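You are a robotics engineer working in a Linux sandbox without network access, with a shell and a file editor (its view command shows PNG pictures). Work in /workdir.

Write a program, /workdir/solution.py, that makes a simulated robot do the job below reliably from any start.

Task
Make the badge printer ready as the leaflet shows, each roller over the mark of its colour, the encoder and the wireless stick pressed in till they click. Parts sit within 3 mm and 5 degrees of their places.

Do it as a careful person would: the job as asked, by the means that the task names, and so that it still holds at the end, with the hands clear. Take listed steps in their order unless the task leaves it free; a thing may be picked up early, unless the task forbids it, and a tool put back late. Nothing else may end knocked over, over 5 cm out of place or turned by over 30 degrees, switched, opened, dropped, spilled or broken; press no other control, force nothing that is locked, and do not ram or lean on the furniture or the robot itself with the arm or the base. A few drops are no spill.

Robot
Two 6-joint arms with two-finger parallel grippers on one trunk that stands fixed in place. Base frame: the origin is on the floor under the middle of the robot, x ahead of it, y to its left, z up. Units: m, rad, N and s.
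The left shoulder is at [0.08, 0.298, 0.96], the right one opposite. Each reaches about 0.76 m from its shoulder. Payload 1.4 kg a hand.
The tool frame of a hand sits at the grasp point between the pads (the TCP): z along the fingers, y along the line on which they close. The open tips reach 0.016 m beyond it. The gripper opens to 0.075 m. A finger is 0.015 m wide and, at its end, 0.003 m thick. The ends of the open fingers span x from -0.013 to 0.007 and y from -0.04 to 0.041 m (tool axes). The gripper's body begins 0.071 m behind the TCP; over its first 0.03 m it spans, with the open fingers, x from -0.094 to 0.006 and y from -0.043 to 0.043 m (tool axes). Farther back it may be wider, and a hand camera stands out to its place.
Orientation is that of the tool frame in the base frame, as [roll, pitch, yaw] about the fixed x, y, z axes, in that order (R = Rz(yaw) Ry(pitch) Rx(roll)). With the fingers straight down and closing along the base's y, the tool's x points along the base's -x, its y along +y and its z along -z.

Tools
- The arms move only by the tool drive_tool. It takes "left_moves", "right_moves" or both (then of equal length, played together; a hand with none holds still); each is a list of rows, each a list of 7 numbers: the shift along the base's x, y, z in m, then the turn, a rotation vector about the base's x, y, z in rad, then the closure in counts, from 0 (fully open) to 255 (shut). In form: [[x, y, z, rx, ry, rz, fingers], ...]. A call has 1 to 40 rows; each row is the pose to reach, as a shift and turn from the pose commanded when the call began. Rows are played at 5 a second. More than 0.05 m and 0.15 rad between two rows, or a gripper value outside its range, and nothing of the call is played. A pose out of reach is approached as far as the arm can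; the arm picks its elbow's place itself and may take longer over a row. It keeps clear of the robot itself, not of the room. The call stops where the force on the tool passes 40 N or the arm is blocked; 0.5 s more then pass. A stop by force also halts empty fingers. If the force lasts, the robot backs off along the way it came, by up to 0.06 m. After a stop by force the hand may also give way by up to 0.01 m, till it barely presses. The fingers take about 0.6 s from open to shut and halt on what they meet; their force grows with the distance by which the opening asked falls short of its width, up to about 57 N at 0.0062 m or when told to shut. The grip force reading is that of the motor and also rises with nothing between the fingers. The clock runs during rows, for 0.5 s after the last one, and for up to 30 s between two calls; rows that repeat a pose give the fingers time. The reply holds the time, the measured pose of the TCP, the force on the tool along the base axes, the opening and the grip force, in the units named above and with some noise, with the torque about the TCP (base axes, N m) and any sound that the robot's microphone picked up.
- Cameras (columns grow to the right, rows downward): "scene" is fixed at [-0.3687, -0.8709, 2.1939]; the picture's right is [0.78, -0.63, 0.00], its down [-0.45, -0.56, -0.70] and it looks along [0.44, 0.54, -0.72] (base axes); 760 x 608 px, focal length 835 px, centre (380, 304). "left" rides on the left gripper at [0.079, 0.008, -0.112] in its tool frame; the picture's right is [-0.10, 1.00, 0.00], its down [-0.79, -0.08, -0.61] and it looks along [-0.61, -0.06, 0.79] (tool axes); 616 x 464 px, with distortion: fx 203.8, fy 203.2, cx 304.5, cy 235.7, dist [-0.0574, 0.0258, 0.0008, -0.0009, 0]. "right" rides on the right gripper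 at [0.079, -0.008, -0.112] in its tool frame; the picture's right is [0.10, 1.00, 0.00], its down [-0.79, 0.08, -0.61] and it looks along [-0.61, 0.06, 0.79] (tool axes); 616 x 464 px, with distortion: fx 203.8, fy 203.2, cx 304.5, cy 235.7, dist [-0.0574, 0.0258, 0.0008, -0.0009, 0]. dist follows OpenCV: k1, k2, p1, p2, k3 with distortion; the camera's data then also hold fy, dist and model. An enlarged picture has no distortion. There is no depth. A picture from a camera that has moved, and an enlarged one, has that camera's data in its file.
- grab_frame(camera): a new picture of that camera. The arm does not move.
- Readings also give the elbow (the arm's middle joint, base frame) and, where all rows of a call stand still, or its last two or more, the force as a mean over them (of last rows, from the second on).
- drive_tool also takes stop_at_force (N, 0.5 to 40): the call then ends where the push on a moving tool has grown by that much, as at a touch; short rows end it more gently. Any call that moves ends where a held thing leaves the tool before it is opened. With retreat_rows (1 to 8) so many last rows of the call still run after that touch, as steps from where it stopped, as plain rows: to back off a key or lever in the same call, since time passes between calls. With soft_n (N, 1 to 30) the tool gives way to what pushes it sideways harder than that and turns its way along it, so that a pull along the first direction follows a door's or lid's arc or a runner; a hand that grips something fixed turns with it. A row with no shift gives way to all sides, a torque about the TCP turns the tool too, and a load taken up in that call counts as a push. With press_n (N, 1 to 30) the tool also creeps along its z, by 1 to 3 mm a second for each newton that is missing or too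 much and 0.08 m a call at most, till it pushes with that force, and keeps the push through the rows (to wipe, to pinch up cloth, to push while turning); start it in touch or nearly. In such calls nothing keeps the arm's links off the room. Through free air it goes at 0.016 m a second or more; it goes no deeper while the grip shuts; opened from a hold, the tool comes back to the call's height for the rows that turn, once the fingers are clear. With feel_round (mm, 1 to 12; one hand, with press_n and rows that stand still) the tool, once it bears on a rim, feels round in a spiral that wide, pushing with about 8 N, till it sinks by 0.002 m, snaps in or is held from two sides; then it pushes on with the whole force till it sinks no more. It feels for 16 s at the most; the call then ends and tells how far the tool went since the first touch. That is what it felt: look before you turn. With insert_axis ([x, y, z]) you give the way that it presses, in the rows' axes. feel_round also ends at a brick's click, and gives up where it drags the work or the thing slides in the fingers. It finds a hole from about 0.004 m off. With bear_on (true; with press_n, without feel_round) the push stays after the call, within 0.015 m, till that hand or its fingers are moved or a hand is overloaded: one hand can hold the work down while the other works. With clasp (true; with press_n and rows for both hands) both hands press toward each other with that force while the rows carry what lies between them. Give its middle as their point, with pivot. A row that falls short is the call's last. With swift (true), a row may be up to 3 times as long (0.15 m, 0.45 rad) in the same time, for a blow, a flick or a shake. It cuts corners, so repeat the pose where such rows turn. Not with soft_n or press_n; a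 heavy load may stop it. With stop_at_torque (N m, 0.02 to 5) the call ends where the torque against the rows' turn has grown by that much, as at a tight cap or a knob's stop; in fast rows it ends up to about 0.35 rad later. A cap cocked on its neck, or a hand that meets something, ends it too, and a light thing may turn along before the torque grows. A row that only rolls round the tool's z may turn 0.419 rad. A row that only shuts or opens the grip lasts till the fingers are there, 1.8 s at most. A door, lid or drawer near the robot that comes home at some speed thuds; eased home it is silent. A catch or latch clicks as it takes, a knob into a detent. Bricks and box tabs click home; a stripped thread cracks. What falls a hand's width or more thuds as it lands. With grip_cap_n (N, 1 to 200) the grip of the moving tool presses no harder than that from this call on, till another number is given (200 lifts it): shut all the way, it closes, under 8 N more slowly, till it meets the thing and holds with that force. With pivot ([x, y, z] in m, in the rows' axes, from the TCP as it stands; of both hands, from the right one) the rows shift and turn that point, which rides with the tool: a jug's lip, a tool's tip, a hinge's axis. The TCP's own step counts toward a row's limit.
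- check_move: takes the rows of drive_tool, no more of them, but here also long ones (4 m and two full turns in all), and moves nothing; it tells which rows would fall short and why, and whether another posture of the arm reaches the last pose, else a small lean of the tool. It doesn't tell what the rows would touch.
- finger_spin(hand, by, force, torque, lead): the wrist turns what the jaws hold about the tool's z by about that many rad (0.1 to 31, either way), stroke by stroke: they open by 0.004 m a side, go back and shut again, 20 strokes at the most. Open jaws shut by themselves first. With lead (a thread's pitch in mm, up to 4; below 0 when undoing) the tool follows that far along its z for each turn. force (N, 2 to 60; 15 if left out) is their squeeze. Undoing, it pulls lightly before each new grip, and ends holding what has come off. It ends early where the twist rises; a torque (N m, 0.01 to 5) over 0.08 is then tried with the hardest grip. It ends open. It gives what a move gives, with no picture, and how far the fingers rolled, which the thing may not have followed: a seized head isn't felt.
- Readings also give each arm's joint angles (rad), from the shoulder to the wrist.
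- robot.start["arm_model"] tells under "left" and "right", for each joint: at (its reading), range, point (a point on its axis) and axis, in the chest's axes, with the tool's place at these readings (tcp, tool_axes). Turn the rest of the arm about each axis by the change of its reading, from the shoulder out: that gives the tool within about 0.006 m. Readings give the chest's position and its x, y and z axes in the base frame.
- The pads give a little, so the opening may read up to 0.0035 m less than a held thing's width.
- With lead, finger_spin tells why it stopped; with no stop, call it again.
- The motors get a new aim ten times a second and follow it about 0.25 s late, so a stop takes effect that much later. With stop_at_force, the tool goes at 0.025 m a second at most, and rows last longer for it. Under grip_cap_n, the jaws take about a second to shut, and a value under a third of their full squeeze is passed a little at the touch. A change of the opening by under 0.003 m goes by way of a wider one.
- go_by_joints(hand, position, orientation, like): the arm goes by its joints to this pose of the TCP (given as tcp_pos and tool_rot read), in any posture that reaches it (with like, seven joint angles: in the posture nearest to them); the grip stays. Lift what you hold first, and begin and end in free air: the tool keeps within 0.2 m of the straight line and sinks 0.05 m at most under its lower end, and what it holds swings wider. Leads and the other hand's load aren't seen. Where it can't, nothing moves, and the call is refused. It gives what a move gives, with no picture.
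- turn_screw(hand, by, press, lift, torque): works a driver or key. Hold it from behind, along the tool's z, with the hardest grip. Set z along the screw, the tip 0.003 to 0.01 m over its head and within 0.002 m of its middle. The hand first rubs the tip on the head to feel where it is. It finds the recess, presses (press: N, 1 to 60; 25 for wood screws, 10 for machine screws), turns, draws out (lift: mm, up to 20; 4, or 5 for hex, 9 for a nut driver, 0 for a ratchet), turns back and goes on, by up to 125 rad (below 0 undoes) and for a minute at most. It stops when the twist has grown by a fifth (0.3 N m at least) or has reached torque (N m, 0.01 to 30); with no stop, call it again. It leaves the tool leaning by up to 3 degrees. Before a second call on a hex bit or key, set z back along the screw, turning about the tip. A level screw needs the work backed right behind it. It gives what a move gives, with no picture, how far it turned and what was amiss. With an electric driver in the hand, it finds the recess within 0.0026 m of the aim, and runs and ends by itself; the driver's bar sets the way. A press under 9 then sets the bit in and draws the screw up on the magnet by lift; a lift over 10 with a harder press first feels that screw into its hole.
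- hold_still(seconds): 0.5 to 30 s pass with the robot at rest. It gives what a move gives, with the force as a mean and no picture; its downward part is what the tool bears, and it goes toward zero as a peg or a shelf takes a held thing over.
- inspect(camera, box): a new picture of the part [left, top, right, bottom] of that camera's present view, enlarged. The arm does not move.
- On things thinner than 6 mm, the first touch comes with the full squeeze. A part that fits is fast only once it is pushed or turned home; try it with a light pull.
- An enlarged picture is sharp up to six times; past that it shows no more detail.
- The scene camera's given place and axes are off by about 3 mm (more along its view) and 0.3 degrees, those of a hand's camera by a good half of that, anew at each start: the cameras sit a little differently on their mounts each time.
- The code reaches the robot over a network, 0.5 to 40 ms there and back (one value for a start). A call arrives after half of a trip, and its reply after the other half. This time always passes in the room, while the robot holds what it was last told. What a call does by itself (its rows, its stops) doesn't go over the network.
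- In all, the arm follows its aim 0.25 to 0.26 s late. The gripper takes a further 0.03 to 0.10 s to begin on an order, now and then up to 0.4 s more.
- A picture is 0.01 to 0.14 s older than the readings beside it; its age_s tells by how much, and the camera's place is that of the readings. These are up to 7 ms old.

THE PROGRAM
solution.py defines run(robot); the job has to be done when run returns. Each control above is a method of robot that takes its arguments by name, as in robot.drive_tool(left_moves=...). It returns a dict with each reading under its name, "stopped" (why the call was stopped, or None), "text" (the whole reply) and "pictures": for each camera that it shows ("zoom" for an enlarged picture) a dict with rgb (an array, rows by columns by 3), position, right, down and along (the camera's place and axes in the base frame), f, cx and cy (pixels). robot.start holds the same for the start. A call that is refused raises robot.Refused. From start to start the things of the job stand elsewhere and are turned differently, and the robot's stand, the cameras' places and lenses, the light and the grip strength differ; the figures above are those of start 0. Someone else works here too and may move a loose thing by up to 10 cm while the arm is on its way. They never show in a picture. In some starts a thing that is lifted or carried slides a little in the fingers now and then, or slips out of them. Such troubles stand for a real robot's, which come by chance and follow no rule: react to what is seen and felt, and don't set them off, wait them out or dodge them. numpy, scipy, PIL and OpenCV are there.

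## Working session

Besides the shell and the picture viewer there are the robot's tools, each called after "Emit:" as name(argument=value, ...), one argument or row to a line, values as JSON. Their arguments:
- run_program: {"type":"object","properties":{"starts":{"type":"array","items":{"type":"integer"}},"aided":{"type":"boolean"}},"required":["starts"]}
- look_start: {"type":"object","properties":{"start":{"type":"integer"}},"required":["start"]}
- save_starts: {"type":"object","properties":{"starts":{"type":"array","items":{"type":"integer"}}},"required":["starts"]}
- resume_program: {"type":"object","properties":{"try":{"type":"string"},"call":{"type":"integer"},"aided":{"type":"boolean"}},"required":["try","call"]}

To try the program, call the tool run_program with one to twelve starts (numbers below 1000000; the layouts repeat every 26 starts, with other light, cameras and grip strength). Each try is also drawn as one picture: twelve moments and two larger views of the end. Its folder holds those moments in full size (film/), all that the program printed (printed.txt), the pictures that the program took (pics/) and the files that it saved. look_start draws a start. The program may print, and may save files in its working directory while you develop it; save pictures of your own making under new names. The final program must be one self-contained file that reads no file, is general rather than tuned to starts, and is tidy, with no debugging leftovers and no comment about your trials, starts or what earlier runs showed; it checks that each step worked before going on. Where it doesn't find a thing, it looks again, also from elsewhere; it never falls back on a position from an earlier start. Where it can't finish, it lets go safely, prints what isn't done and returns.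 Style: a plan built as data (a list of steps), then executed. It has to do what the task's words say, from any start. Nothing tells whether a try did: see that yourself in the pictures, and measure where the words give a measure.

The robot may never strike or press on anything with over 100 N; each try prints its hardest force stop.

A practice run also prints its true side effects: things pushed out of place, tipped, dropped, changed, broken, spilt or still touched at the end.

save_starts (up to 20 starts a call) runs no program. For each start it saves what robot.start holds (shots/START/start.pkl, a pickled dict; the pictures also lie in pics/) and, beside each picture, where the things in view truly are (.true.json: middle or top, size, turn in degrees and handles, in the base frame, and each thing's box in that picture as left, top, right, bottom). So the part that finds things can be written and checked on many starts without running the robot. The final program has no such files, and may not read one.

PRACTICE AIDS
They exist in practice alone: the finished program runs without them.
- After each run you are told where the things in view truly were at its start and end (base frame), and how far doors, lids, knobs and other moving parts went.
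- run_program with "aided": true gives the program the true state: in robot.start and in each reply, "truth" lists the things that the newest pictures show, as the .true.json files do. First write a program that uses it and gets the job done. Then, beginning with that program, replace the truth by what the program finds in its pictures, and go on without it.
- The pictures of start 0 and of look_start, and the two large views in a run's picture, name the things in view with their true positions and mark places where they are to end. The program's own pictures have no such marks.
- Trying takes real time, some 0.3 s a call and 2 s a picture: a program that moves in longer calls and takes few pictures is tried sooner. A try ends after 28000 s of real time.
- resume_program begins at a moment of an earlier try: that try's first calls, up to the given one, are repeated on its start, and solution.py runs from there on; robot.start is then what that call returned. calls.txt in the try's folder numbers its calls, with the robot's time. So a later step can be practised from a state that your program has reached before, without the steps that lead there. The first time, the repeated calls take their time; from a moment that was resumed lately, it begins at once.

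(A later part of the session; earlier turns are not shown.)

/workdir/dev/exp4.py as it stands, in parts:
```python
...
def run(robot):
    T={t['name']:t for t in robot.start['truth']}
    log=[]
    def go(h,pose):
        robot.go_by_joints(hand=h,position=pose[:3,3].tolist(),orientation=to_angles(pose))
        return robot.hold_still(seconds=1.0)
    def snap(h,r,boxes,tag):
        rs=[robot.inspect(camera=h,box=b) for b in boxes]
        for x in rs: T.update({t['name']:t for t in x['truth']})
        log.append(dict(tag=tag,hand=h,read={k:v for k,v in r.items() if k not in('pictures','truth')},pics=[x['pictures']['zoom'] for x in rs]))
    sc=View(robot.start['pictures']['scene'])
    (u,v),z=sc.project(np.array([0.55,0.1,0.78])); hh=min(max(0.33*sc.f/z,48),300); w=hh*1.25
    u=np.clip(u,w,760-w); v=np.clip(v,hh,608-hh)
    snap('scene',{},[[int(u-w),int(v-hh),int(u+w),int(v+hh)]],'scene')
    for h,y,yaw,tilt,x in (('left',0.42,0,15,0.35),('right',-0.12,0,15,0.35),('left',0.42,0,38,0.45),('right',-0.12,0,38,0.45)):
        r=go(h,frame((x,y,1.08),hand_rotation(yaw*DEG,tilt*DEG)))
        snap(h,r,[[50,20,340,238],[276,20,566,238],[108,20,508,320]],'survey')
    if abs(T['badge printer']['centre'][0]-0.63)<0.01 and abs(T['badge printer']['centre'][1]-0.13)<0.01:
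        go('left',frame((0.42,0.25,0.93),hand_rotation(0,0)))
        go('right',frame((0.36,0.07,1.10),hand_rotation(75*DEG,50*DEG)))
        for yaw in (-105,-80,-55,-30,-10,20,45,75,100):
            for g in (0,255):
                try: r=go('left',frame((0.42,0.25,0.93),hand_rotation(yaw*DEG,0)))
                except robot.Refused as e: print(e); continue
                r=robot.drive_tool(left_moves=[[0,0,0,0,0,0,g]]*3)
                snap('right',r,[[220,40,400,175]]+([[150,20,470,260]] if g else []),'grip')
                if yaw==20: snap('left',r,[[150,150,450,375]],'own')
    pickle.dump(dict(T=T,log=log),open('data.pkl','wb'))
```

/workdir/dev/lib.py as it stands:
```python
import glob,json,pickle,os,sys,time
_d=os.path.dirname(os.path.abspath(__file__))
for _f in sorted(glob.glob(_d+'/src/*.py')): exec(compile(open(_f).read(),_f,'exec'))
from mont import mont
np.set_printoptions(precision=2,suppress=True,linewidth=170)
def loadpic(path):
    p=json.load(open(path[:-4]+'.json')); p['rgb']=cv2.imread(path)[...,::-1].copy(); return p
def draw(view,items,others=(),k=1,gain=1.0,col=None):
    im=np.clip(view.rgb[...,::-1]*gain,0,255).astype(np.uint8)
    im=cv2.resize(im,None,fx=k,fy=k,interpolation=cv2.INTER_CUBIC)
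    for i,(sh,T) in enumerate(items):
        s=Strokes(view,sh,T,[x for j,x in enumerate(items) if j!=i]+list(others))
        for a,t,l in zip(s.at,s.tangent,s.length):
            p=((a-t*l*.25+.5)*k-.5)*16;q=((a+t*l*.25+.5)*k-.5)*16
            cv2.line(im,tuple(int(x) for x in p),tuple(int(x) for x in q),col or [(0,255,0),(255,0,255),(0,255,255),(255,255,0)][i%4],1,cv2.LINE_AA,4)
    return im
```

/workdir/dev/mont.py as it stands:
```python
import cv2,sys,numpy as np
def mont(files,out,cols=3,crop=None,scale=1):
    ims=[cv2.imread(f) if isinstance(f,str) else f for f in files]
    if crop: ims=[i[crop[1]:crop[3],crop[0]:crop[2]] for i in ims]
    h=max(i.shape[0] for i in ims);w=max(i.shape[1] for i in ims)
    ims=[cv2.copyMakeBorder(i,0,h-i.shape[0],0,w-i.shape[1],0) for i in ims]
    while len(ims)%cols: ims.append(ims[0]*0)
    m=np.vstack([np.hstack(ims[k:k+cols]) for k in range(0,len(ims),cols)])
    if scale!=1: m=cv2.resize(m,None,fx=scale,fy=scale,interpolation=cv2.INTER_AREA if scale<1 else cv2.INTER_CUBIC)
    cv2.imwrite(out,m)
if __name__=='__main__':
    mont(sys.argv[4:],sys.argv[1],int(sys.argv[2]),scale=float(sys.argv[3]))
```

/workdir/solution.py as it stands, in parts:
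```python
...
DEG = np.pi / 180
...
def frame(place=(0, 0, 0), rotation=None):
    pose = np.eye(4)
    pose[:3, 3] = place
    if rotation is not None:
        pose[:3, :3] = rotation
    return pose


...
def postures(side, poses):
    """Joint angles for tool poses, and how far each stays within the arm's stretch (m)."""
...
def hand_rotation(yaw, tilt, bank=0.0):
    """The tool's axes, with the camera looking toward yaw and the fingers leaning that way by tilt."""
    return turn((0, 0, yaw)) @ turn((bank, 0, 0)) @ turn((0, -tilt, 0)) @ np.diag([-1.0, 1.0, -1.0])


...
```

Emit:
run_program(
  starts=[0,2,3,4,5,6,7,8,11,15,16,19],
  aided=true,
)

```text
start 0: the program crashed; ended at 3 s after 7 calls; force stops 0; side effects: none; picture: runs/009_start0/film.png
truly, at the start (base frame, m): feed roller middle [0.331, 0.367, 0.757], turned -91.0 degrees; cleaning roller middle [0.332, 0.415, 0.757], turned -91.0 degrees; ribbon cassette middle [0.442, 0.677, 0.754], turned 147.0 degrees; printer hood middle [0.607, 0.552, 0.78], turned 86.0 degrees; card hopper middle [0.607, -0.008, 0.766], turned 177.0 degrees; blank card stack middle [0.481, -0.15, 0.75], turned 120.0 degrees; card weight middle [0.428, -0.275, 0.75], turned 68.0 degrees; hopper lid middle [0.355, 0.085, 0.751], turned -175.0 degrees; card catcher middle [0.635, -0.098, 0.754], turned 179.0 degrees; card encoder middle [0.418, 0.292, 0.75], turned -58.0 degrees; wireless stick middle [0.42, 0.22, 0.769], turned -63.0 degrees; roller rest middle [0.331, 0.391, 0.752], turned -91.0 degrees; stick stand middle [0.42, 0.22, 0.749], turned -63.0 degrees; badge printer middle [0.53, 0.23, 0.79], turned -90.0 degrees
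truly, at the end (base frame, m): feed roller middle [0.331, 0.367, 0.757], turned -91.0 degrees; cleaning roller middle [0.332, 0.415, 0.757], turned -91.0 degrees; ribbon cassette middle [0.442, 0.677, 0.754], turned 147.0 degrees; printer hood middle [0.607, 0.552, 0.78], turned 86.0 degrees; card hopper middle [0.607, -0.008, 0.766], turned 177.0 degrees; blank card stack middle [0.481, -0.15, 0.75], turned 120.0 degrees; card weight middle [0.428, -0.275, 0.75], turned 68.0 degrees; hopper lid middle [0.355, 0.085, 0.751], turned -175.0 degrees; card catcher middle [0.635, -0.098, 0.754], turned 179.0 degrees; card encoder middle [0.418, 0.292, 0.75], turned -58.0 degrees; wireless stick middle [0.42, 0.22, 0.769], turned -63.0 degrees; roller rest middle [0.331, 0.391, 0.752], turned -91.0 degrees; stick stand middle [0.42, 0.22, 0.749], turned -63.0 degrees; badge printer middle [0.53, 0.23, 0.79], turned -90.0 degrees
Traceback (most recent call last):
  File "solution.py", line 476, in run
    r=go(h,frame((x,y,1.08),hand_rotation(yaw*DEG,tilt*DEG)))
  File "solution.py", line 465, in go
    robot.go_by_joints(hand=h,position=pose[:3,3].tolist(),orientation=to_angles(pose))
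    ~~~~~~~~~~~~~~~~~~^^^^^^^^^^^^^^^^^^^^^^^^^^^^^^^^^^^^^^^^^^^^^^^^^^^^^^^^^^^^^^^^^
Refused: it found no way there; nothing moved

start 2: the program crashed; ended at 3 s after 7 calls; force stops 0; side effects: none; picture: runs/009_start2/film.png
truly, at the start (base frame, m): feed roller middle [0.443, 0.209, 0.757], turned -85.0 degrees; cleaning roller middle [0.439, 0.257, 0.757], turned -85.0 degrees; ribbon cassette middle [0.437, 0.389, 0.754], turned -105.0 degrees; printer hood middle [0.695, 0.375, 0.78], turned -1.0 degrees; card hopper middle [0.379, -0.238, 0.766], turned 11.0 degrees; blank card stack middle [0.501, -0.24, 0.75], turned -94.0 degrees; card weight middle [0.444, -0.435, 0.75], turned 136.0 degrees; hopper lid middle [0.429, -0.12, 0.751], turned -11.0 degrees; card catcher middle [0.649, -0.232, 0.754], turned 56.0 degrees; card encoder middle [0.441, -0.011, 0.75], turned -72.0 degrees; wireless stick middle [0.48, 0.092, 0.769], turned -98.0 degrees; roller rest middle [0.441, 0.232, 0.752], turned -85.0 degrees; badge printer middle [0.58, 0.03, 0.79], turned -90.0 degrees; stick stand middle [0.48, 0.092, 0.749], turned -98.0 degrees
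truly, at the end (base frame, m): feed roller middle [0.443, 0.209, 0.757], turned -85.0 degrees; cleaning roller middle [0.439, 0.257, 0.757], turned -85.0 degrees; ribbon cassette middle [0.437, 0.389, 0.754], turned -105.0 degrees; printer hood middle [0.695, 0.375, 0.78], turned -1.0 degrees; card hopper middle [0.379, -0.238, 0.766], turned 11.0 degrees; blank card stack middle [0.501, -0.24, 0.75], turned -94.0 degrees; card weight middle [0.444, -0.435, 0.75], turned 136.0 degrees; hopper lid middle [0.429, -0.12, 0.751], turned -11.0 degrees; card catcher middle [0.649, -0.232, 0.754], turned 56.0 degrees; card encoder middle [0.441, -0.011, 0.75], turned -72.0 degrees; wireless stick middle [0.48, 0.092, 0.769], turned -98.0 degrees; roller rest middle [0.441, 0.232, 0.752], turned -85.0 degrees; badge printer middle [0.58, 0.03, 0.79], turned -90.0 degrees; stick stand middle [0.48, 0.092, 0.749], turned -98.0 degrees
Traceback (most recent call last):
  File "solution.py", line 476, in run
    r=go(h,frame((x,y,1.08),hand_rotation(yaw*DEG,tilt*DEG)))
  File "solution.py", line 465, in go
    robot.go_by_joints(hand=h,position=pose[:3,3].tolist(),orientation=to_angles(pose))
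    ~~~~~~~~~~~~~~~~~~^^^^^^^^^^^^^^^^^^^^^^^^^^^^^^^^^^^^^^^^^^^^^^^^^^^^^^^^^^^^^^^^^
Refused: it found no way there; nothing moved

start 3: the program crashed; ended at 3 s after 7 calls; force stops 0; side effects: none; picture: runs/009_start3/film.png
truly, at the start (base frame, m): feed roller middle [0.44, 0.166, 0.757], turned -88.0 degrees; cleaning roller middle [0.438, 0.214, 0.757], turned -88.0 degrees; ribbon cassette middle [0.471, 0.437, 0.754], turned -119.0 degrees; printer hood middle [0.643, 0.453, 0.78], turned -111.0 degrees; card hopper middle [0.788, -0.304, 0.766], turned 99.0 degrees; blank card stack middle [0.395, -0.173, 0.75], turned -136.0 degrees; card weight middle [0.405, -0.285, 0.75], turned 80.0 degrees; hopper lid middle [0.433, 0.057, 0.751], turned 74.0 degrees; card catcher middle [0.59, -0.265, 0.754], turned -146.0 degrees; card encoder middle [0.37, 0.16, 0.75], turned -175.0 degrees; wireless stick middle [0.474, -0.04, 0.769], turned -101.0 degrees; stick stand middle [0.474, -0.04, 0.749], turned -101.0 degrees; roller rest middle [0.439, 0.19, 0.752], turned -88.0 degrees; badge printer middle [0.58, 0.03, 0.79], turned -90.0 degrees
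truly, at the end (base frame, m): feed roller middle [0.44, 0.166, 0.757], turned -88.0 degrees; cleaning roller middle [0.438, 0.214, 0.757], turned -88.0 degrees; ribbon cassette middle [0.471, 0.437, 0.754], turned -119.0 degrees; printer hood middle [0.643, 0.453, 0.78], turned -111.0 degrees; card hopper middle [0.788, -0.304, 0.766], turned 99.0 degrees; blank card stack middle [0.395, -0.173, 0.75], turned -136.0 degrees; card weight middle [0.405, -0.285, 0.75], turned 80.0 degrees; hopper lid middle [0.433, 0.057, 0.751], turned 74.0 degrees; card catcher middle [0.59, -0.265, 0.754], turned -146.0 degrees; card encoder middle [0.37, 0.16, 0.75], turned -175.0 degrees; wireless stick middle [0.474, -0.04, 0.769], turned -101.0 degrees; stick stand middle [0.474, -0.04, 0.749], turned -101.0 degrees; roller rest middle [0.439, 0.19, 0.752], turned -88.0 degrees; badge printer middle [0.58, 0.03, 0.79], turned -90.0 degrees
Traceback (most recent call last):
  File "solution.py", line 476, in run
    r=go(h,frame((x,y,1.08),hand_rotation(yaw*DEG,tilt*DEG)))
  File "solution.py", line 465, in go
    robot.go_by_joints(hand=h,position=pose[:3,3].tolist(),orientation=to_angles(pose))
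    ~~~~~~~~~~~~~~~~~~^^^^^^^^^^^^^^^^^^^^^^^^^^^^^^^^^^^^^^^^^^^^^^^^^^^^^^^^^^^^^^^^^
Refused: it found no way there; nothing moved

start 4: the program crashed; ended at 3 s after 7 calls; force stops 0; side effects: none; picture: runs/009_start4/film.png
truly, at the start (base frame, m): feed roller middle [0.369, 0.271, 0.757], turned -100.0 degrees; cleaning roller middle [0.377, 0.318, 0.757], turned -100.0 degrees; ribbon cassette middle [0.408, 0.469, 0.754], turned 43.0 degrees; printer hood middle [0.584, 0.481, 0.78], turned 7.0 degrees; card hopper middle [0.562, -0.212, 0.766], turned -149.0 degrees; blank card stack middle [0.417, -0.25, 0.75], turned -14.0 degrees; card weight middle [0.478, -0.339, 0.75], turned 179.0 degrees; hopper lid middle [0.402, -0.11, 0.751], turned -40.0 degrees; card catcher middle [0.599, -0.377, 0.754], turned -26.0 degrees; card encoder middle [0.589, 0.376, 0.75], turned -80.0 degrees; wireless stick middle [0.467, -0.004, 0.769], turned -72.0 degrees; roller rest middle [0.373, 0.294, 0.752], turned -100.0 degrees
truly, at the end (base frame, m): feed roller middle [0.369, 0.271, 0.757], turned -100.0 degrees; cleaning roller middle [0.377, 0.318, 0.757], turned -100.0 degrees; ribbon cassette middle [0.408, 0.469, 0.754], turned 43.0 degrees; printer hood middle [0.584, 0.481, 0.78], turned 7.0 degrees; card hopper middle [0.562, -0.212, 0.766], turned -149.0 degrees; blank card stack middle [0.417, -0.25, 0.75], turned -14.0 degrees; card weight middle [0.478, -0.339, 0.75], turned 179.0 degrees; hopper lid middle [0.402, -0.11, 0.751], turned -40.0 degrees; card catcher middle [0.599, -0.377, 0.754], turned -26.0 degrees; card encoder middle [0.589, 0.376, 0.75], turned -80.0 degrees; wireless stick middle [0.467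, -0.004, 0.769], turned -72.0 degrees; roller rest middle [0.373, 0.294, 0.752], turned -100.0 degrees
Traceback (most recent call last):
  File "solution.py", line 476, in run
    r=go(h,frame((x,y,1.08),hand_rotation(yaw*DEG,tilt*DEG)))
  File "solution.py", line 465, in go
    robot.go_by_joints(hand=h,position=pose[:3,3].tolist(),orientation=to_angles(pose))
    ~~~~~~~~~~~~~~~~~~^^^^^^^^^^^^^^^^^^^^^^^^^^^^^^^^^^^^^^^^^^^^^^^^^^^^^^^^^^^^^^^^^
Refused: it found no way there; nothing moved

start 5: the program crashed; ended at 3 s after 7 calls; force stops 0; side effects: none; picture: runs/009_start5/film.png
truly, at the start (base frame, m): feed roller middle [0.427, 0.216, 0.757], turned -116.0 degrees; cleaning roller middle [0.447, 0.26, 0.757], turned -116.0 degrees; ribbon cassette middle [0.481, 0.457, 0.754], turned -160.0 degrees; printer hood middle [0.736, 0.515, 0.78], turned -63.0 degrees; card hopper middle [0.619, -0.129, 0.766], turned -85.0 degrees; blank card stack middle [0.497, -0.166, 0.75], turned 49.0 degrees; card weight middle [0.529, -0.285, 0.75], turned -87.0 degrees; hopper lid middle [0.442, -0.017, 0.751], turned -132.0 degrees; card catcher middle [0.759, -0.286, 0.754], turned -168.0 degrees; card encoder middle [0.348, 0.041, 0.75], turned -115.0 degrees; wireless stick middle [0.404, 0.11, 0.769], turned -118.0 degrees; stick stand middle [0.404, 0.11, 0.749], turned -118.0 degrees; roller rest middle [0.437, 0.237, 0.752], turned -116.0 degrees; badge printer middle [0.58, 0.13, 0.79], turned -90.0 degrees
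truly, at the end (base frame, m): feed roller middle [0.427, 0.216, 0.757], turned -116.0 degrees; cleaning roller middle [0.447, 0.26, 0.757], turned -116.0 degrees; ribbon cassette middle [0.481, 0.457, 0.754], turned -160.0 degrees; printer hood middle [0.736, 0.515, 0.78], turned -63.0 degrees; card hopper middle [0.619, -0.129, 0.766], turned -85.0 degrees; blank card stack middle [0.497, -0.166, 0.75], turned 49.0 degrees; card weight middle [0.529, -0.285, 0.75], turned -87.0 degrees; hopper lid middle [0.442, -0.017, 0.751], turned -132.0 degrees; card catcher middle [0.759, -0.286, 0.754], turned -168.0 degrees; card encoder middle [0.348, 0.041, 0.75], turned -115.0 degrees; wireless stick middle [0.404, 0.11, 0.769], turned -118.0 degrees; stick stand middle [0.404, 0.11, 0.749], turned -118.0 degrees; roller rest middle [0.437, 0.237, 0.752], turned -116.0 degrees; badge printer middle [0.58, 0.13, 0.79], turned -90.0 degrees
Traceback (most recent call last):
  File "solution.py", line 476, in run
    r=go(h,frame((x,y,1.08),hand_rotation(yaw*DEG,tilt*DEG)))
  File "solution.py", line 465, in go
    robot.go_by_joints(hand=h,position=pose[:3,3].tolist(),orientation=to_angles(pose))
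    ~~~~~~~~~~~~~~~~~~^^^^^^^^^^^^^^^^^^^^^^^^^^^^^^^^^^^^^^^^^^^^^^^^^^^^^^^^^^^^^^^^^
Refused: it found no way there; nothing moved

start 6: the program crashed; ended at 3 s after 7 calls; force stops 0; side effects: none; picture: runs/009_start6/film.png
truly, at the start (base frame, m): feed roller middle [0.353, 0.303, 0.757], turned -107.0 degrees; cleaning roller middle [0.367, 0.349, 0.757], turned -107.0 degrees; ribbon cassette middle [0.473, 0.66, 0.754], turned 160.0 degrees; printer hood middle [0.7, 0.558, 0.78], turned -59.0 degrees; card hopper middle [0.773, -0.163, 0.766], turned 32.0 degrees; blank card stack middle [0.488, -0.102, 0.75], turned 64.0 degrees; card weight middle [0.653, -0.047, 0.75], turned 151.0 degrees; hopper lid middle [0.321, 0.012, 0.751], turned -169.0 degrees; card catcher middle [0.524, -0.231, 0.754], turned -38.0 degrees; card encoder middle [0.427, 0.0, 0.75], turned 120.0 degrees; wireless stick middle [0.375, 0.118, 0.769], turned -101.0 degrees; stick stand middle [0.375, 0.118, 0.749], turned -101.0 degrees; roller rest middle [0.36, 0.325, 0.752], turned -107.0 degrees; badge printer middle [0.53, 0.23, 0.79], turned -90.0 degrees
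truly, at the end (base frame, m): feed roller middle [0.353, 0.303, 0.757], turned -107.0 degrees; cleaning roller middle [0.367, 0.349, 0.757], turned -107.0 degrees; ribbon cassette middle [0.473, 0.66, 0.754], turned 160.0 degrees; printer hood middle [0.7, 0.558, 0.78], turned -59.0 degrees; card hopper middle [0.773, -0.163, 0.766], turned 32.0 degrees; blank card stack middle [0.488, -0.102, 0.75], turned 64.0 degrees; card weight middle [0.653, -0.047, 0.75], turned 151.0 degrees; hopper lid middle [0.321, 0.012, 0.751], turned -169.0 degrees; card catcher middle [0.524, -0.231, 0.754], turned -38.0 degrees; card encoder middle [0.427, 0.0, 0.75], turned 120.0 degrees; wireless stick middle [0.375, 0.118, 0.769], turned -101.0 degrees; roller rest middle [0.36, 0.325, 0.752], turned -107.0 degrees; badge printer middle [0.53, 0.23, 0.79], turned -90.0 degrees
Traceback (most recent call last):
  File "solution.py", line 476, in run
    r=go(h,frame((x,y,1.08),hand_rotation(yaw*DEG,tilt*DEG)))
  File "solution.py", line 465, in go
    robot.go_by_joints(hand=h,position=pose[:3,3].tolist(),orientation=to_angles(pose))
    ~~~~~~~~~~~~~~~~~~^^^^^^^^^^^^^^^^^^^^^^^^^^^^^^^^^^^^^^^^^^^^^^^^^^^^^^^^^^^^^^^^^
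Refused: it found no way there; nothing moved

start 7: the program crashed; ended at 3 s after 7 calls; force stops 0; side effects: none; picture: runs/009_start7/film.png
truly, at the start (base frame, m): feed roller middle [0.431, 0.06, 0.757], turned -116.0 degrees; cleaning roller middle [0.452, 0.103, 0.757], turned -116.0 degrees; ribbon cassette middle [0.486, 0.288, 0.754], turned -27.0 degrees; printer hood middle [0.664, 0.257, 0.78], turned -90.0 degrees; card hopper middle [0.388, -0.383, 0.766], turned -63.0 degrees; blank card stack middle [0.716, -0.174, 0.75], turned -98.0 degrees; card weight middle [0.52, -0.39, 0.75], turned -15.0 degrees; hopper lid middle [0.424, -0.235, 0.751], turned 84.0 degrees; card catcher middle [0.653, -0.386, 0.754], turned 151.0 degrees; card encoder middle [0.569, -0.293, 0.75], turned 157.0 degrees; wireless stick middle [0.468, -0.107, 0.769], turned -89.0 degrees; stick stand middle [0.468, -0.107, 0.749], turned -89.0 degrees; badge printer middle [0.58, -0.07, 0.79], turned -90.0 degrees; roller rest middle [0.441, 0.081, 0.752], turned -116.0 degrees
truly, at the end (base frame, m): feed roller middle [0.431, 0.06, 0.757], turned -116.0 degrees; cleaning roller middle [0.452, 0.103, 0.757], turned -116.0 degrees; ribbon cassette middle [0.486, 0.288, 0.754], turned -27.0 degrees; printer hood middle [0.664, 0.257, 0.78], turned -90.0 degrees; card hopper middle [0.388, -0.383, 0.766], turned -63.0 degrees; blank card stack middle [0.716, -0.174, 0.75], turned -98.0 degrees; card weight middle [0.52, -0.39, 0.75], turned -15.0 degrees; hopper lid middle [0.424, -0.235, 0.751], turned 84.0 degrees; card catcher middle [0.653, -0.386, 0.754], turned 151.0 degrees; card encoder middle [0.569, -0.293, 0.75], turned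 157.0 degrees; wireless stick middle [0.468, -0.107, 0.769], turned -89.0 degrees; stick stand middle [0.468, -0.107, 0.749], turned -89.0 degrees; badge printer middle [0.58, -0.07, 0.79], turned -90.0 degrees; roller rest middle [0.441, 0.081, 0.752], turned -116.0 degrees
Traceback (most recent call last):
  File "solution.py", line 476, in run
    r=go(h,frame((x,y,1.08),hand_rotation(yaw*DEG,tilt*DEG)))
  File "solution.py", line 465, in go
    robot.go_by_joints(hand=h,position=pose[:3,3].tolist(),orientation=to_angles(pose))
    ~~~~~~~~~~~~~~~~~~^^^^^^^^^^^^^^^^^^^^^^^^^^^^^^^^^^^^^^^^^^^^^^^^^^^^^^^^^^^^^^^^^
Refused: it found no way there; nothing moved

start 8: the program crashed; ended at 3 s after 7 calls; force stops 0; side effects: none; picture: runs/009_start8/film.png
truly, at the start (base frame, m): feed roller middle [0.34, 0.247, 0.757], turned -119.0 degrees; cleaning roller middle [0.363, 0.289, 0.757], turned -119.0 degrees; ribbon cassette middle [0.361, 0.505, 0.754], turned -145.0 degrees; printer hood middle [0.584, 0.48, 0.78], turned -72.0 degrees; card hopper middle [0.525, -0.152, 0.766], turned -26.0 degrees; blank card stack middle [0.793, -0.162, 0.75], turned -61.0 degrees; card weight middle [0.401, -0.257, 0.75], turned 28.0 degrees; hopper lid middle [0.32, -0.008, 0.751], turned 163.0 degrees; card catcher middle [0.62, -0.267, 0.754], turned -1.0 degrees; card encoder middle [0.483, 0.471, 0.75], turned -65.0 degrees; wireless stick middle [0.39, 0.131, 0.769], turned -85.0 degrees; roller rest middle [0.351, 0.268, 0.752], turned -119.0 degrees; stick stand middle [0.39, 0.131, 0.749], turned -85.0 degrees
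truly, at the end (base frame, m): feed roller middle [0.34, 0.247, 0.757], turned -119.0 degrees; cleaning roller middle [0.363, 0.289, 0.757], turned -119.0 degrees; ribbon cassette middle [0.361, 0.505, 0.754], turned -145.0 degrees; printer hood middle [0.584, 0.48, 0.78], turned -72.0 degrees; card hopper middle [0.525, -0.152, 0.766], turned -26.0 degrees; blank card stack middle [0.793, -0.162, 0.75], turned -61.0 degrees; card weight middle [0.401, -0.257, 0.75], turned 28.0 degrees; hopper lid middle [0.32, -0.008, 0.751], turned 163.0 degrees; card catcher middle [0.62, -0.267, 0.754], turned -1.0 degrees; card encoder middle [0.483, 0.471, 0.75], turned -65.0 degrees; wireless stick middle [0.39, 0.131, 0.769], turned -85.0 degrees; roller rest middle [0.351, 0.268, 0.752], turned -119.0 degrees; badge printer middle [0.53, 0.18, 0.79], turned -90.0 degrees; stick stand middle [0.39, 0.131, 0.749], turned -85.0 degrees
Traceback (most recent call last):
  File "solution.py", line 476, in run
    r=go(h,frame((x,y,1.08),hand_rotation(yaw*DEG,tilt*DEG)))
  File "solution.py", line 465, in go
    robot.go_by_joints(hand=h,position=pose[:3,3].tolist(),orientation=to_angles(pose))
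    ~~~~~~~~~~~~~~~~~~^^^^^^^^^^^^^^^^^^^^^^^^^^^^^^^^^^^^^^^^^^^^^^^^^^^^^^^^^^^^^^^^^
Refused: it found no way there; nothing moved

start 11: the program crashed; ended at 3 s after 7 calls; force stops 0; side effects: none; picture: runs/009_start11/film.png
truly, at the start (base frame, m): feed roller middle [0.439, 0.417, 0.757], turned -97.0 degrees; cleaning roller middle [0.445, 0.464, 0.757], turned -97.0 degrees; ribbon cassette middle [0.42, 0.267, 0.754], turned -31.0 degrees; printer hood middle [0.406, 0.604, 0.78], turned -121.0 degrees; card hopper middle [0.431, -0.27, 0.766], turned -169.0 degrees; blank card stack middle [0.594, -0.03, 0.75], turned -3.0 degrees; card weight middle [0.597, -0.148, 0.75], turned 60.0 degrees; hopper lid middle [0.382, 0.047, 0.751], turned 42.0 degrees; card catcher middle [0.419, -0.143, 0.754], turned 55.0 degrees; card encoder middle [0.686, 0.33, 0.75], turned -39.0 degrees; wireless stick middle [0.408, 0.171, 0.769], turned -85.0 degrees; roller rest middle [0.442, 0.44, 0.752], turned -97.0 degrees
truly, at the end (base frame, m): feed roller middle [0.439, 0.417, 0.757], turned -97.0 degrees; cleaning roller middle [0.445, 0.464, 0.757], turned -97.0 degrees; ribbon cassette middle [0.42, 0.267, 0.754], turned -31.0 degrees; printer hood middle [0.406, 0.604, 0.78], turned -121.0 degrees; card hopper middle [0.431, -0.27, 0.766], turned -169.0 degrees; blank card stack middle [0.594, -0.03, 0.75], turned -3.0 degrees; card weight middle [0.597, -0.148, 0.75], turned 60.0 degrees; hopper lid middle [0.382, 0.047, 0.751], turned 42.0 degrees; card catcher middle [0.419, -0.143, 0.754], turned 55.0 degrees; card encoder middle [0.686, 0.33, 0.75], turned -39.0 degrees; wireless stick middle [0.408, 0.171, 0.769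], turned -85.0 degrees; roller rest middle [0.442, 0.44, 0.752], turned -97.0 degrees; stick stand middle [0.408, 0.171, 0.749], turned -85.0 degrees; badge printer middle [0.58, 0.23, 0.79], turned -90.0 degrees
Traceback (most recent call last):
  File "solution.py", line 476, in run
    r=go(h,frame((x,y,1.08),hand_rotation(yaw*DEG,tilt*DEG)))
  File "solution.py", line 465, in go
    robot.go_by_joints(hand=h,position=pose[:3,3].tolist(),orientation=to_angles(pose))
    ~~~~~~~~~~~~~~~~~~^^^^^^^^^^^^^^^^^^^^^^^^^^^^^^^^^^^^^^^^^^^^^^^^^^^^^^^^^^^^^^^^^
Refused: it found no way there; nothing moved

start 15: the program crashed; ended at 3 s after 7 calls; force stops 0; side effects: none; picture: runs/009_start15/film.png
truly, at the start (base frame, m): feed roller middle [0.485, 0.172, 0.757], turned -55.0 degrees; cleaning roller middle [0.457, 0.211, 0.757], turned -55.0 degrees; ribbon cassette middle [0.577, 0.404, 0.754], turned -160.0 degrees; printer hood middle [0.816, 0.411, 0.78], turned -123.0 degrees; card hopper middle [0.435, -0.266, 0.766], turned 54.0 degrees; blank card stack middle [0.567, -0.206, 0.75], turned -156.0 degrees; card weight middle [0.568, -0.329, 0.75], turned -68.0 degrees; hopper lid middle [0.459, -0.048, 0.751], turned 10.0 degrees; card catcher middle [0.809, -0.269, 0.754], turned -60.0 degrees; card encoder middle [0.438, 0.324, 0.75], turned 73.0 degrees; wireless stick middle [0.488, 0.052, 0.769], turned -86.0 degrees; stick stand middle [0.488, 0.052, 0.749], turned -86.0 degrees; roller rest middle [0.471, 0.191, 0.752], turned -55.0 degrees; badge printer middle [0.63, 0.08, 0.79], turned -90.0 degrees
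truly, at the end (base frame, m): feed roller middle [0.485, 0.172, 0.757], turned -55.0 degrees; cleaning roller middle [0.457, 0.211, 0.757], turned -55.0 degrees; ribbon cassette middle [0.577, 0.404, 0.754], turned -160.0 degrees; printer hood middle [0.816, 0.411, 0.78], turned -123.0 degrees; card hopper middle [0.435, -0.266, 0.766], turned 54.0 degrees; blank card stack middle [0.567, -0.206, 0.75], turned -156.0 degrees; card weight middle [0.568, -0.329, 0.75], turned -68.0 degrees; hopper lid middle [0.459, -0.048, 0.751], turned 10.0 degrees; card catcher middle [0.809, -0.269, 0.754], turned -60.0 degrees; card encoder middle [0.438, 0.324, 0.75], turned 73.0 degrees; wireless stick middle [0.488, 0.052, 0.769], turned -86.0 degrees; stick stand middle [0.488, 0.052, 0.749], turned -86.0 degrees; roller rest middle [0.471, 0.191, 0.752], turned -55.0 degrees; badge printer middle [0.63, 0.08, 0.79], turned -90.0 degrees
Traceback (most recent call last):
  File "solution.py", line 476, in run
    r=go(h,frame((x,y,1.08),hand_rotation(yaw*DEG,tilt*DEG)))
  File "solution.py", line 465, in go
    robot.go_by_joints(hand=h,position=pose[:3,3].tolist(),orientation=to_angles(pose))
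    ~~~~~~~~~~~~~~~~~~^^^^^^^^^^^^^^^^^^^^^^^^^^^^^^^^^^^^^^^^^^^^^^^^^^^^^^^^^^^^^^^^^
Refused: it found no way there; nothing moved

start 16: the program crashed; ended at 3 s after 7 calls; force stops 0; side effects: none; picture: runs/009_start16/film.png
truly, at the start (base frame, m): feed roller middle [0.496, 0.21, 0.757], turned -87.0 degrees; cleaning roller middle [0.493, 0.257, 0.757], turned -87.0 degrees; ribbon cassette middle [0.52, 0.435, 0.754], turned 30.0 degrees; printer hood middle [0.746, 0.393, 0.78], turned 179.0 degrees; card hopper middle [0.648, -0.115, 0.766], turned -177.0 degrees; blank card stack middle [0.72, -0.271, 0.75], turned 55.0 degrees; card weight middle [0.453, -0.009, 0.75], turned 111.0 degrees; hopper lid middle [0.478, -0.14, 0.751], turned -37.0 degrees; card catcher middle [0.553, -0.281, 0.754], turned 54.0 degrees; card encoder middle [0.444, 0.152, 0.75], turned 40.0 degrees; wireless stick middle [0.522, 0.104, 0.769], turned -104.0 degrees
truly, at the end (base frame, m): feed roller middle [0.496, 0.21, 0.757], turned -87.0 degrees; cleaning roller middle [0.493, 0.257, 0.757], turned -87.0 degrees; ribbon cassette middle [0.52, 0.435, 0.754], turned 30.0 degrees; printer hood middle [0.746, 0.393, 0.78], turned 179.0 degrees; card hopper middle [0.648, -0.115, 0.766], turned -177.0 degrees; blank card stack middle [0.72, -0.271, 0.75], turned 55.0 degrees; card weight middle [0.453, -0.009, 0.75], turned 111.0 degrees; hopper lid middle [0.478, -0.14, 0.751], turned -37.0 degrees; card catcher middle [0.553, -0.281, 0.754], turned 54.0 degrees; card encoder middle [0.444, 0.152, 0.75], turned 40.0 degrees; wireless stick middle [0.522, 0.104, 0.769], turned -104.0 degrees; roller rest middle [0.495, 0.233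, 0.752], turned -87.0 degrees
Traceback (most recent call last):
  File "solution.py", line 476, in run
    r=go(h,frame((x,y,1.08),hand_rotation(yaw*DEG,tilt*DEG)))
  File "solution.py", line 465, in go
    robot.go_by_joints(hand=h,position=pose[:3,3].tolist(),orientation=to_angles(pose))
    ~~~~~~~~~~~~~~~~~~^^^^^^^^^^^^^^^^^^^^^^^^^^^^^^^^^^^^^^^^^^^^^^^^^^^^^^^^^^^^^^^^^
Refused: it found no way there; nothing moved

start 19: the program crashed; ended at 3 s after 7 calls; force stops 0; side effects: none; picture: runs/009_start19/film.png
truly, at the start (base frame, m): feed roller middle [0.29, 0.409, 0.757], turned -69.0 degrees; cleaning roller middle [0.273, 0.454, 0.757], turned -69.0 degrees; ribbon cassette middle [0.306, 0.658, 0.754], turned 107.0 degrees; printer hood middle [0.626, 0.676, 0.78], turned -15.0 degrees; card hopper middle [0.509, -0.021, 0.766], turned -53.0 degrees; blank card stack middle [0.292, -0.004, 0.75], turned 136.0 degrees; card weight middle [0.329, -0.129, 0.75], turned -119.0 degrees; hopper lid middle [0.315, 0.124, 0.751], turned -45.0 degrees; card catcher middle [0.738, -0.051, 0.754], turned -77.0 degrees; card encoder middle [0.518, 0.529, 0.75], turned 133.0 degrees; wireless stick middle [0.339, 0.297, 0.769], turned -90.0 degrees; roller rest middle [0.282, 0.431, 0.752], turned -69.0 degrees; stick stand middle [0.339, 0.297, 0.749], turned -90.0 degrees; badge printer middle [0.48, 0.28, 0.79], turned -90.0 degrees
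truly, at the end (base frame, m): feed roller middle [0.29, 0.409, 0.757], turned -69.0 degrees; cleaning roller middle [0.273, 0.454, 0.757], turned -69.0 degrees; ribbon cassette middle [0.306, 0.658, 0.754], turned 107.0 degrees; printer hood middle [0.626, 0.676, 0.78], turned -15.0 degrees; card hopper middle [0.509, -0.021, 0.766], turned -53.0 degrees; blank card stack middle [0.292, -0.004, 0.75], turned 136.0 degrees; card weight middle [0.329, -0.129, 0.75], turned -119.0 degrees; hopper lid middle [0.315, 0.124, 0.751], turned -45.0 degrees; card catcher middle [0.738, -0.051, 0.754], turned -77.0 degrees; card encoder middle [0.518, 0.529, 0.75], turned 133.0 degrees; wireless stick middle [0.339, 0.297, 0.769], turned -90.0 degrees; roller rest middle [0.282, 0.431, 0.752], turned -69.0 degrees; stick stand middle [0.339, 0.297, 0.749], turned -90.0 degrees; badge printer middle [0.48, 0.28, 0.79], turned -90.0 degrees
Traceback (most recent call last):
  File "solution.py", line 476, in run
    r=go(h,frame((x,y,1.08),hand_rotation(yaw*DEG,tilt*DEG)))
  File "solution.py", line 465, in go
    robot.go_by_joints(hand=h,position=pose[:3,3].tolist(),orientation=to_angles(pose))
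    ~~~~~~~~~~~~~~~~~~^^^^^^^^^^^^^^^^^^^^^^^^^^^^^^^^^^^^^^^^^^^^^^^^^^^^^^^^^^^^^^^^^
Refused: it found no way there; nothing moved
```

```bash
cd /workdir/dev; sed -i "s/(('left',0.42,0,15,0.35),('right',-0.12,0,15,0.35),('left',0.42,0,38,0.45),('right',-0.12,0,38,0.45))/(('left',0.42,0,22,0.36),('right',-0.14,0,22,0.36),('left',0.42,0,40,0.47),('right',-0.14,0,40,0.47))/; s/frame((x,y,1.08)/frame((x,y,1.06)/" exp4.py; cat src/*.py exp4.py > ../solution.py; python - <<'E'
from lib import *
for s,p in ((1,frame((0.36,0.42,1.06),hand_rotation(0,22*DEG))),(-1,frame((0.36,-.14,1.06),hand_rotation(0,22*DEG))),(-1,frame((0.47,-.14,1.06),hand_rotation(0,40*DEG)))):
    q,m=postures(s,p);print(q/DEG,m)
E
```

```text
[23.31  3.72 68.58 87.34  8.53 21.78] 0.08969509337135256
[29.88  8.09 63.61 89.   10.76 28.05] 0.07747328805108034
[25.41 13.73 62.92 66.19 16.01 20.  ] 0.07585047438260589
```

Emit:
run_program(
  starts=[16],
  aided=true,
)

```text
start 16: the program ran to its end; ended at 86 s after 108 calls; force stops 0; side effects: none; picture: runs/010_start16/film.png
truly, at the start (base frame, m): feed roller middle [0.496, 0.21, 0.757], turned -87.0 degrees; cleaning roller middle [0.493, 0.257, 0.757], turned -87.0 degrees; ribbon cassette middle [0.52, 0.435, 0.754], turned 30.0 degrees; printer hood middle [0.746, 0.393, 0.78], turned 179.0 degrees; card hopper middle [0.648, -0.115, 0.766], turned -177.0 degrees; blank card stack middle [0.72, -0.271, 0.75], turned 55.0 degrees; card weight middle [0.453, -0.009, 0.75], turned 111.0 degrees; hopper lid middle [0.478, -0.14, 0.751], turned -37.0 degrees; card catcher middle [0.553, -0.281, 0.754], turned 54.0 degrees; card encoder middle [0.444, 0.152, 0.75], turned 40.0 degrees; wireless stick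 middle [0.522, 0.104, 0.769], turned -104.0 degrees
truly, at the end (base frame, m): feed roller middle [0.496, 0.21, 0.757], turned -87.0 degrees; cleaning roller middle [0.493, 0.257, 0.757], turned -87.0 degrees; ribbon cassette middle [0.52, 0.435, 0.754], turned 30.0 degrees; printer hood middle [0.746, 0.393, 0.78], turned 179.0 degrees; card hopper middle [0.648, -0.115, 0.766], turned -177.0 degrees; blank card stack middle [0.72, -0.271, 0.75], turned 55.0 degrees; card weight middle [0.453, -0.009, 0.75], turned 111.0 degrees; hopper lid middle [0.478, -0.14, 0.751], turned -37.0 degrees; card catcher middle [0.553, -0.281, 0.754], turned 54.0 degrees; card encoder middle [0.444, 0.152, 0.75], turned 40.0 degrees; wireless stick middle [0.522, 0.104, 0.769], turned -104.0 degrees; roller rest middle [0.495, 0.233, 0.752], turned -87.0 degrees; stick stand middle [0.522, 0.104, 0.749], turned -104.0 degrees; badge printer middle [0.63, 0.13, 0.79], turned -90.0 degrees
```

```bash
cd /workdir/dev; cat > t10.py <<'E'
from lib import *
d=pickle.load(open('../runs/010_start16/data.pkl','rb')); L=d['log']
g=lambda p,k=0.6:(255*(p['rgb'][...,::-1]/255.)**k).astype(np.uint8)
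G=[e for e in L if e['tag']=='grip']; print(len(G),[e['tag'] for e in L].count('own'))
mont([g(L[1]['pics'][k],.8) for k in range(3)]+[g(L[4]['pics'][k],.8) for k in range(3)]+[g(G[k]['pics'][0]) for k in (0,1,2,3,8,9)]+[g(G[k]['pics'][1]) for k in (3,9,13)],'m1.png',3,scale=0.62)
E
python t10.py
```

```text
18 2
```

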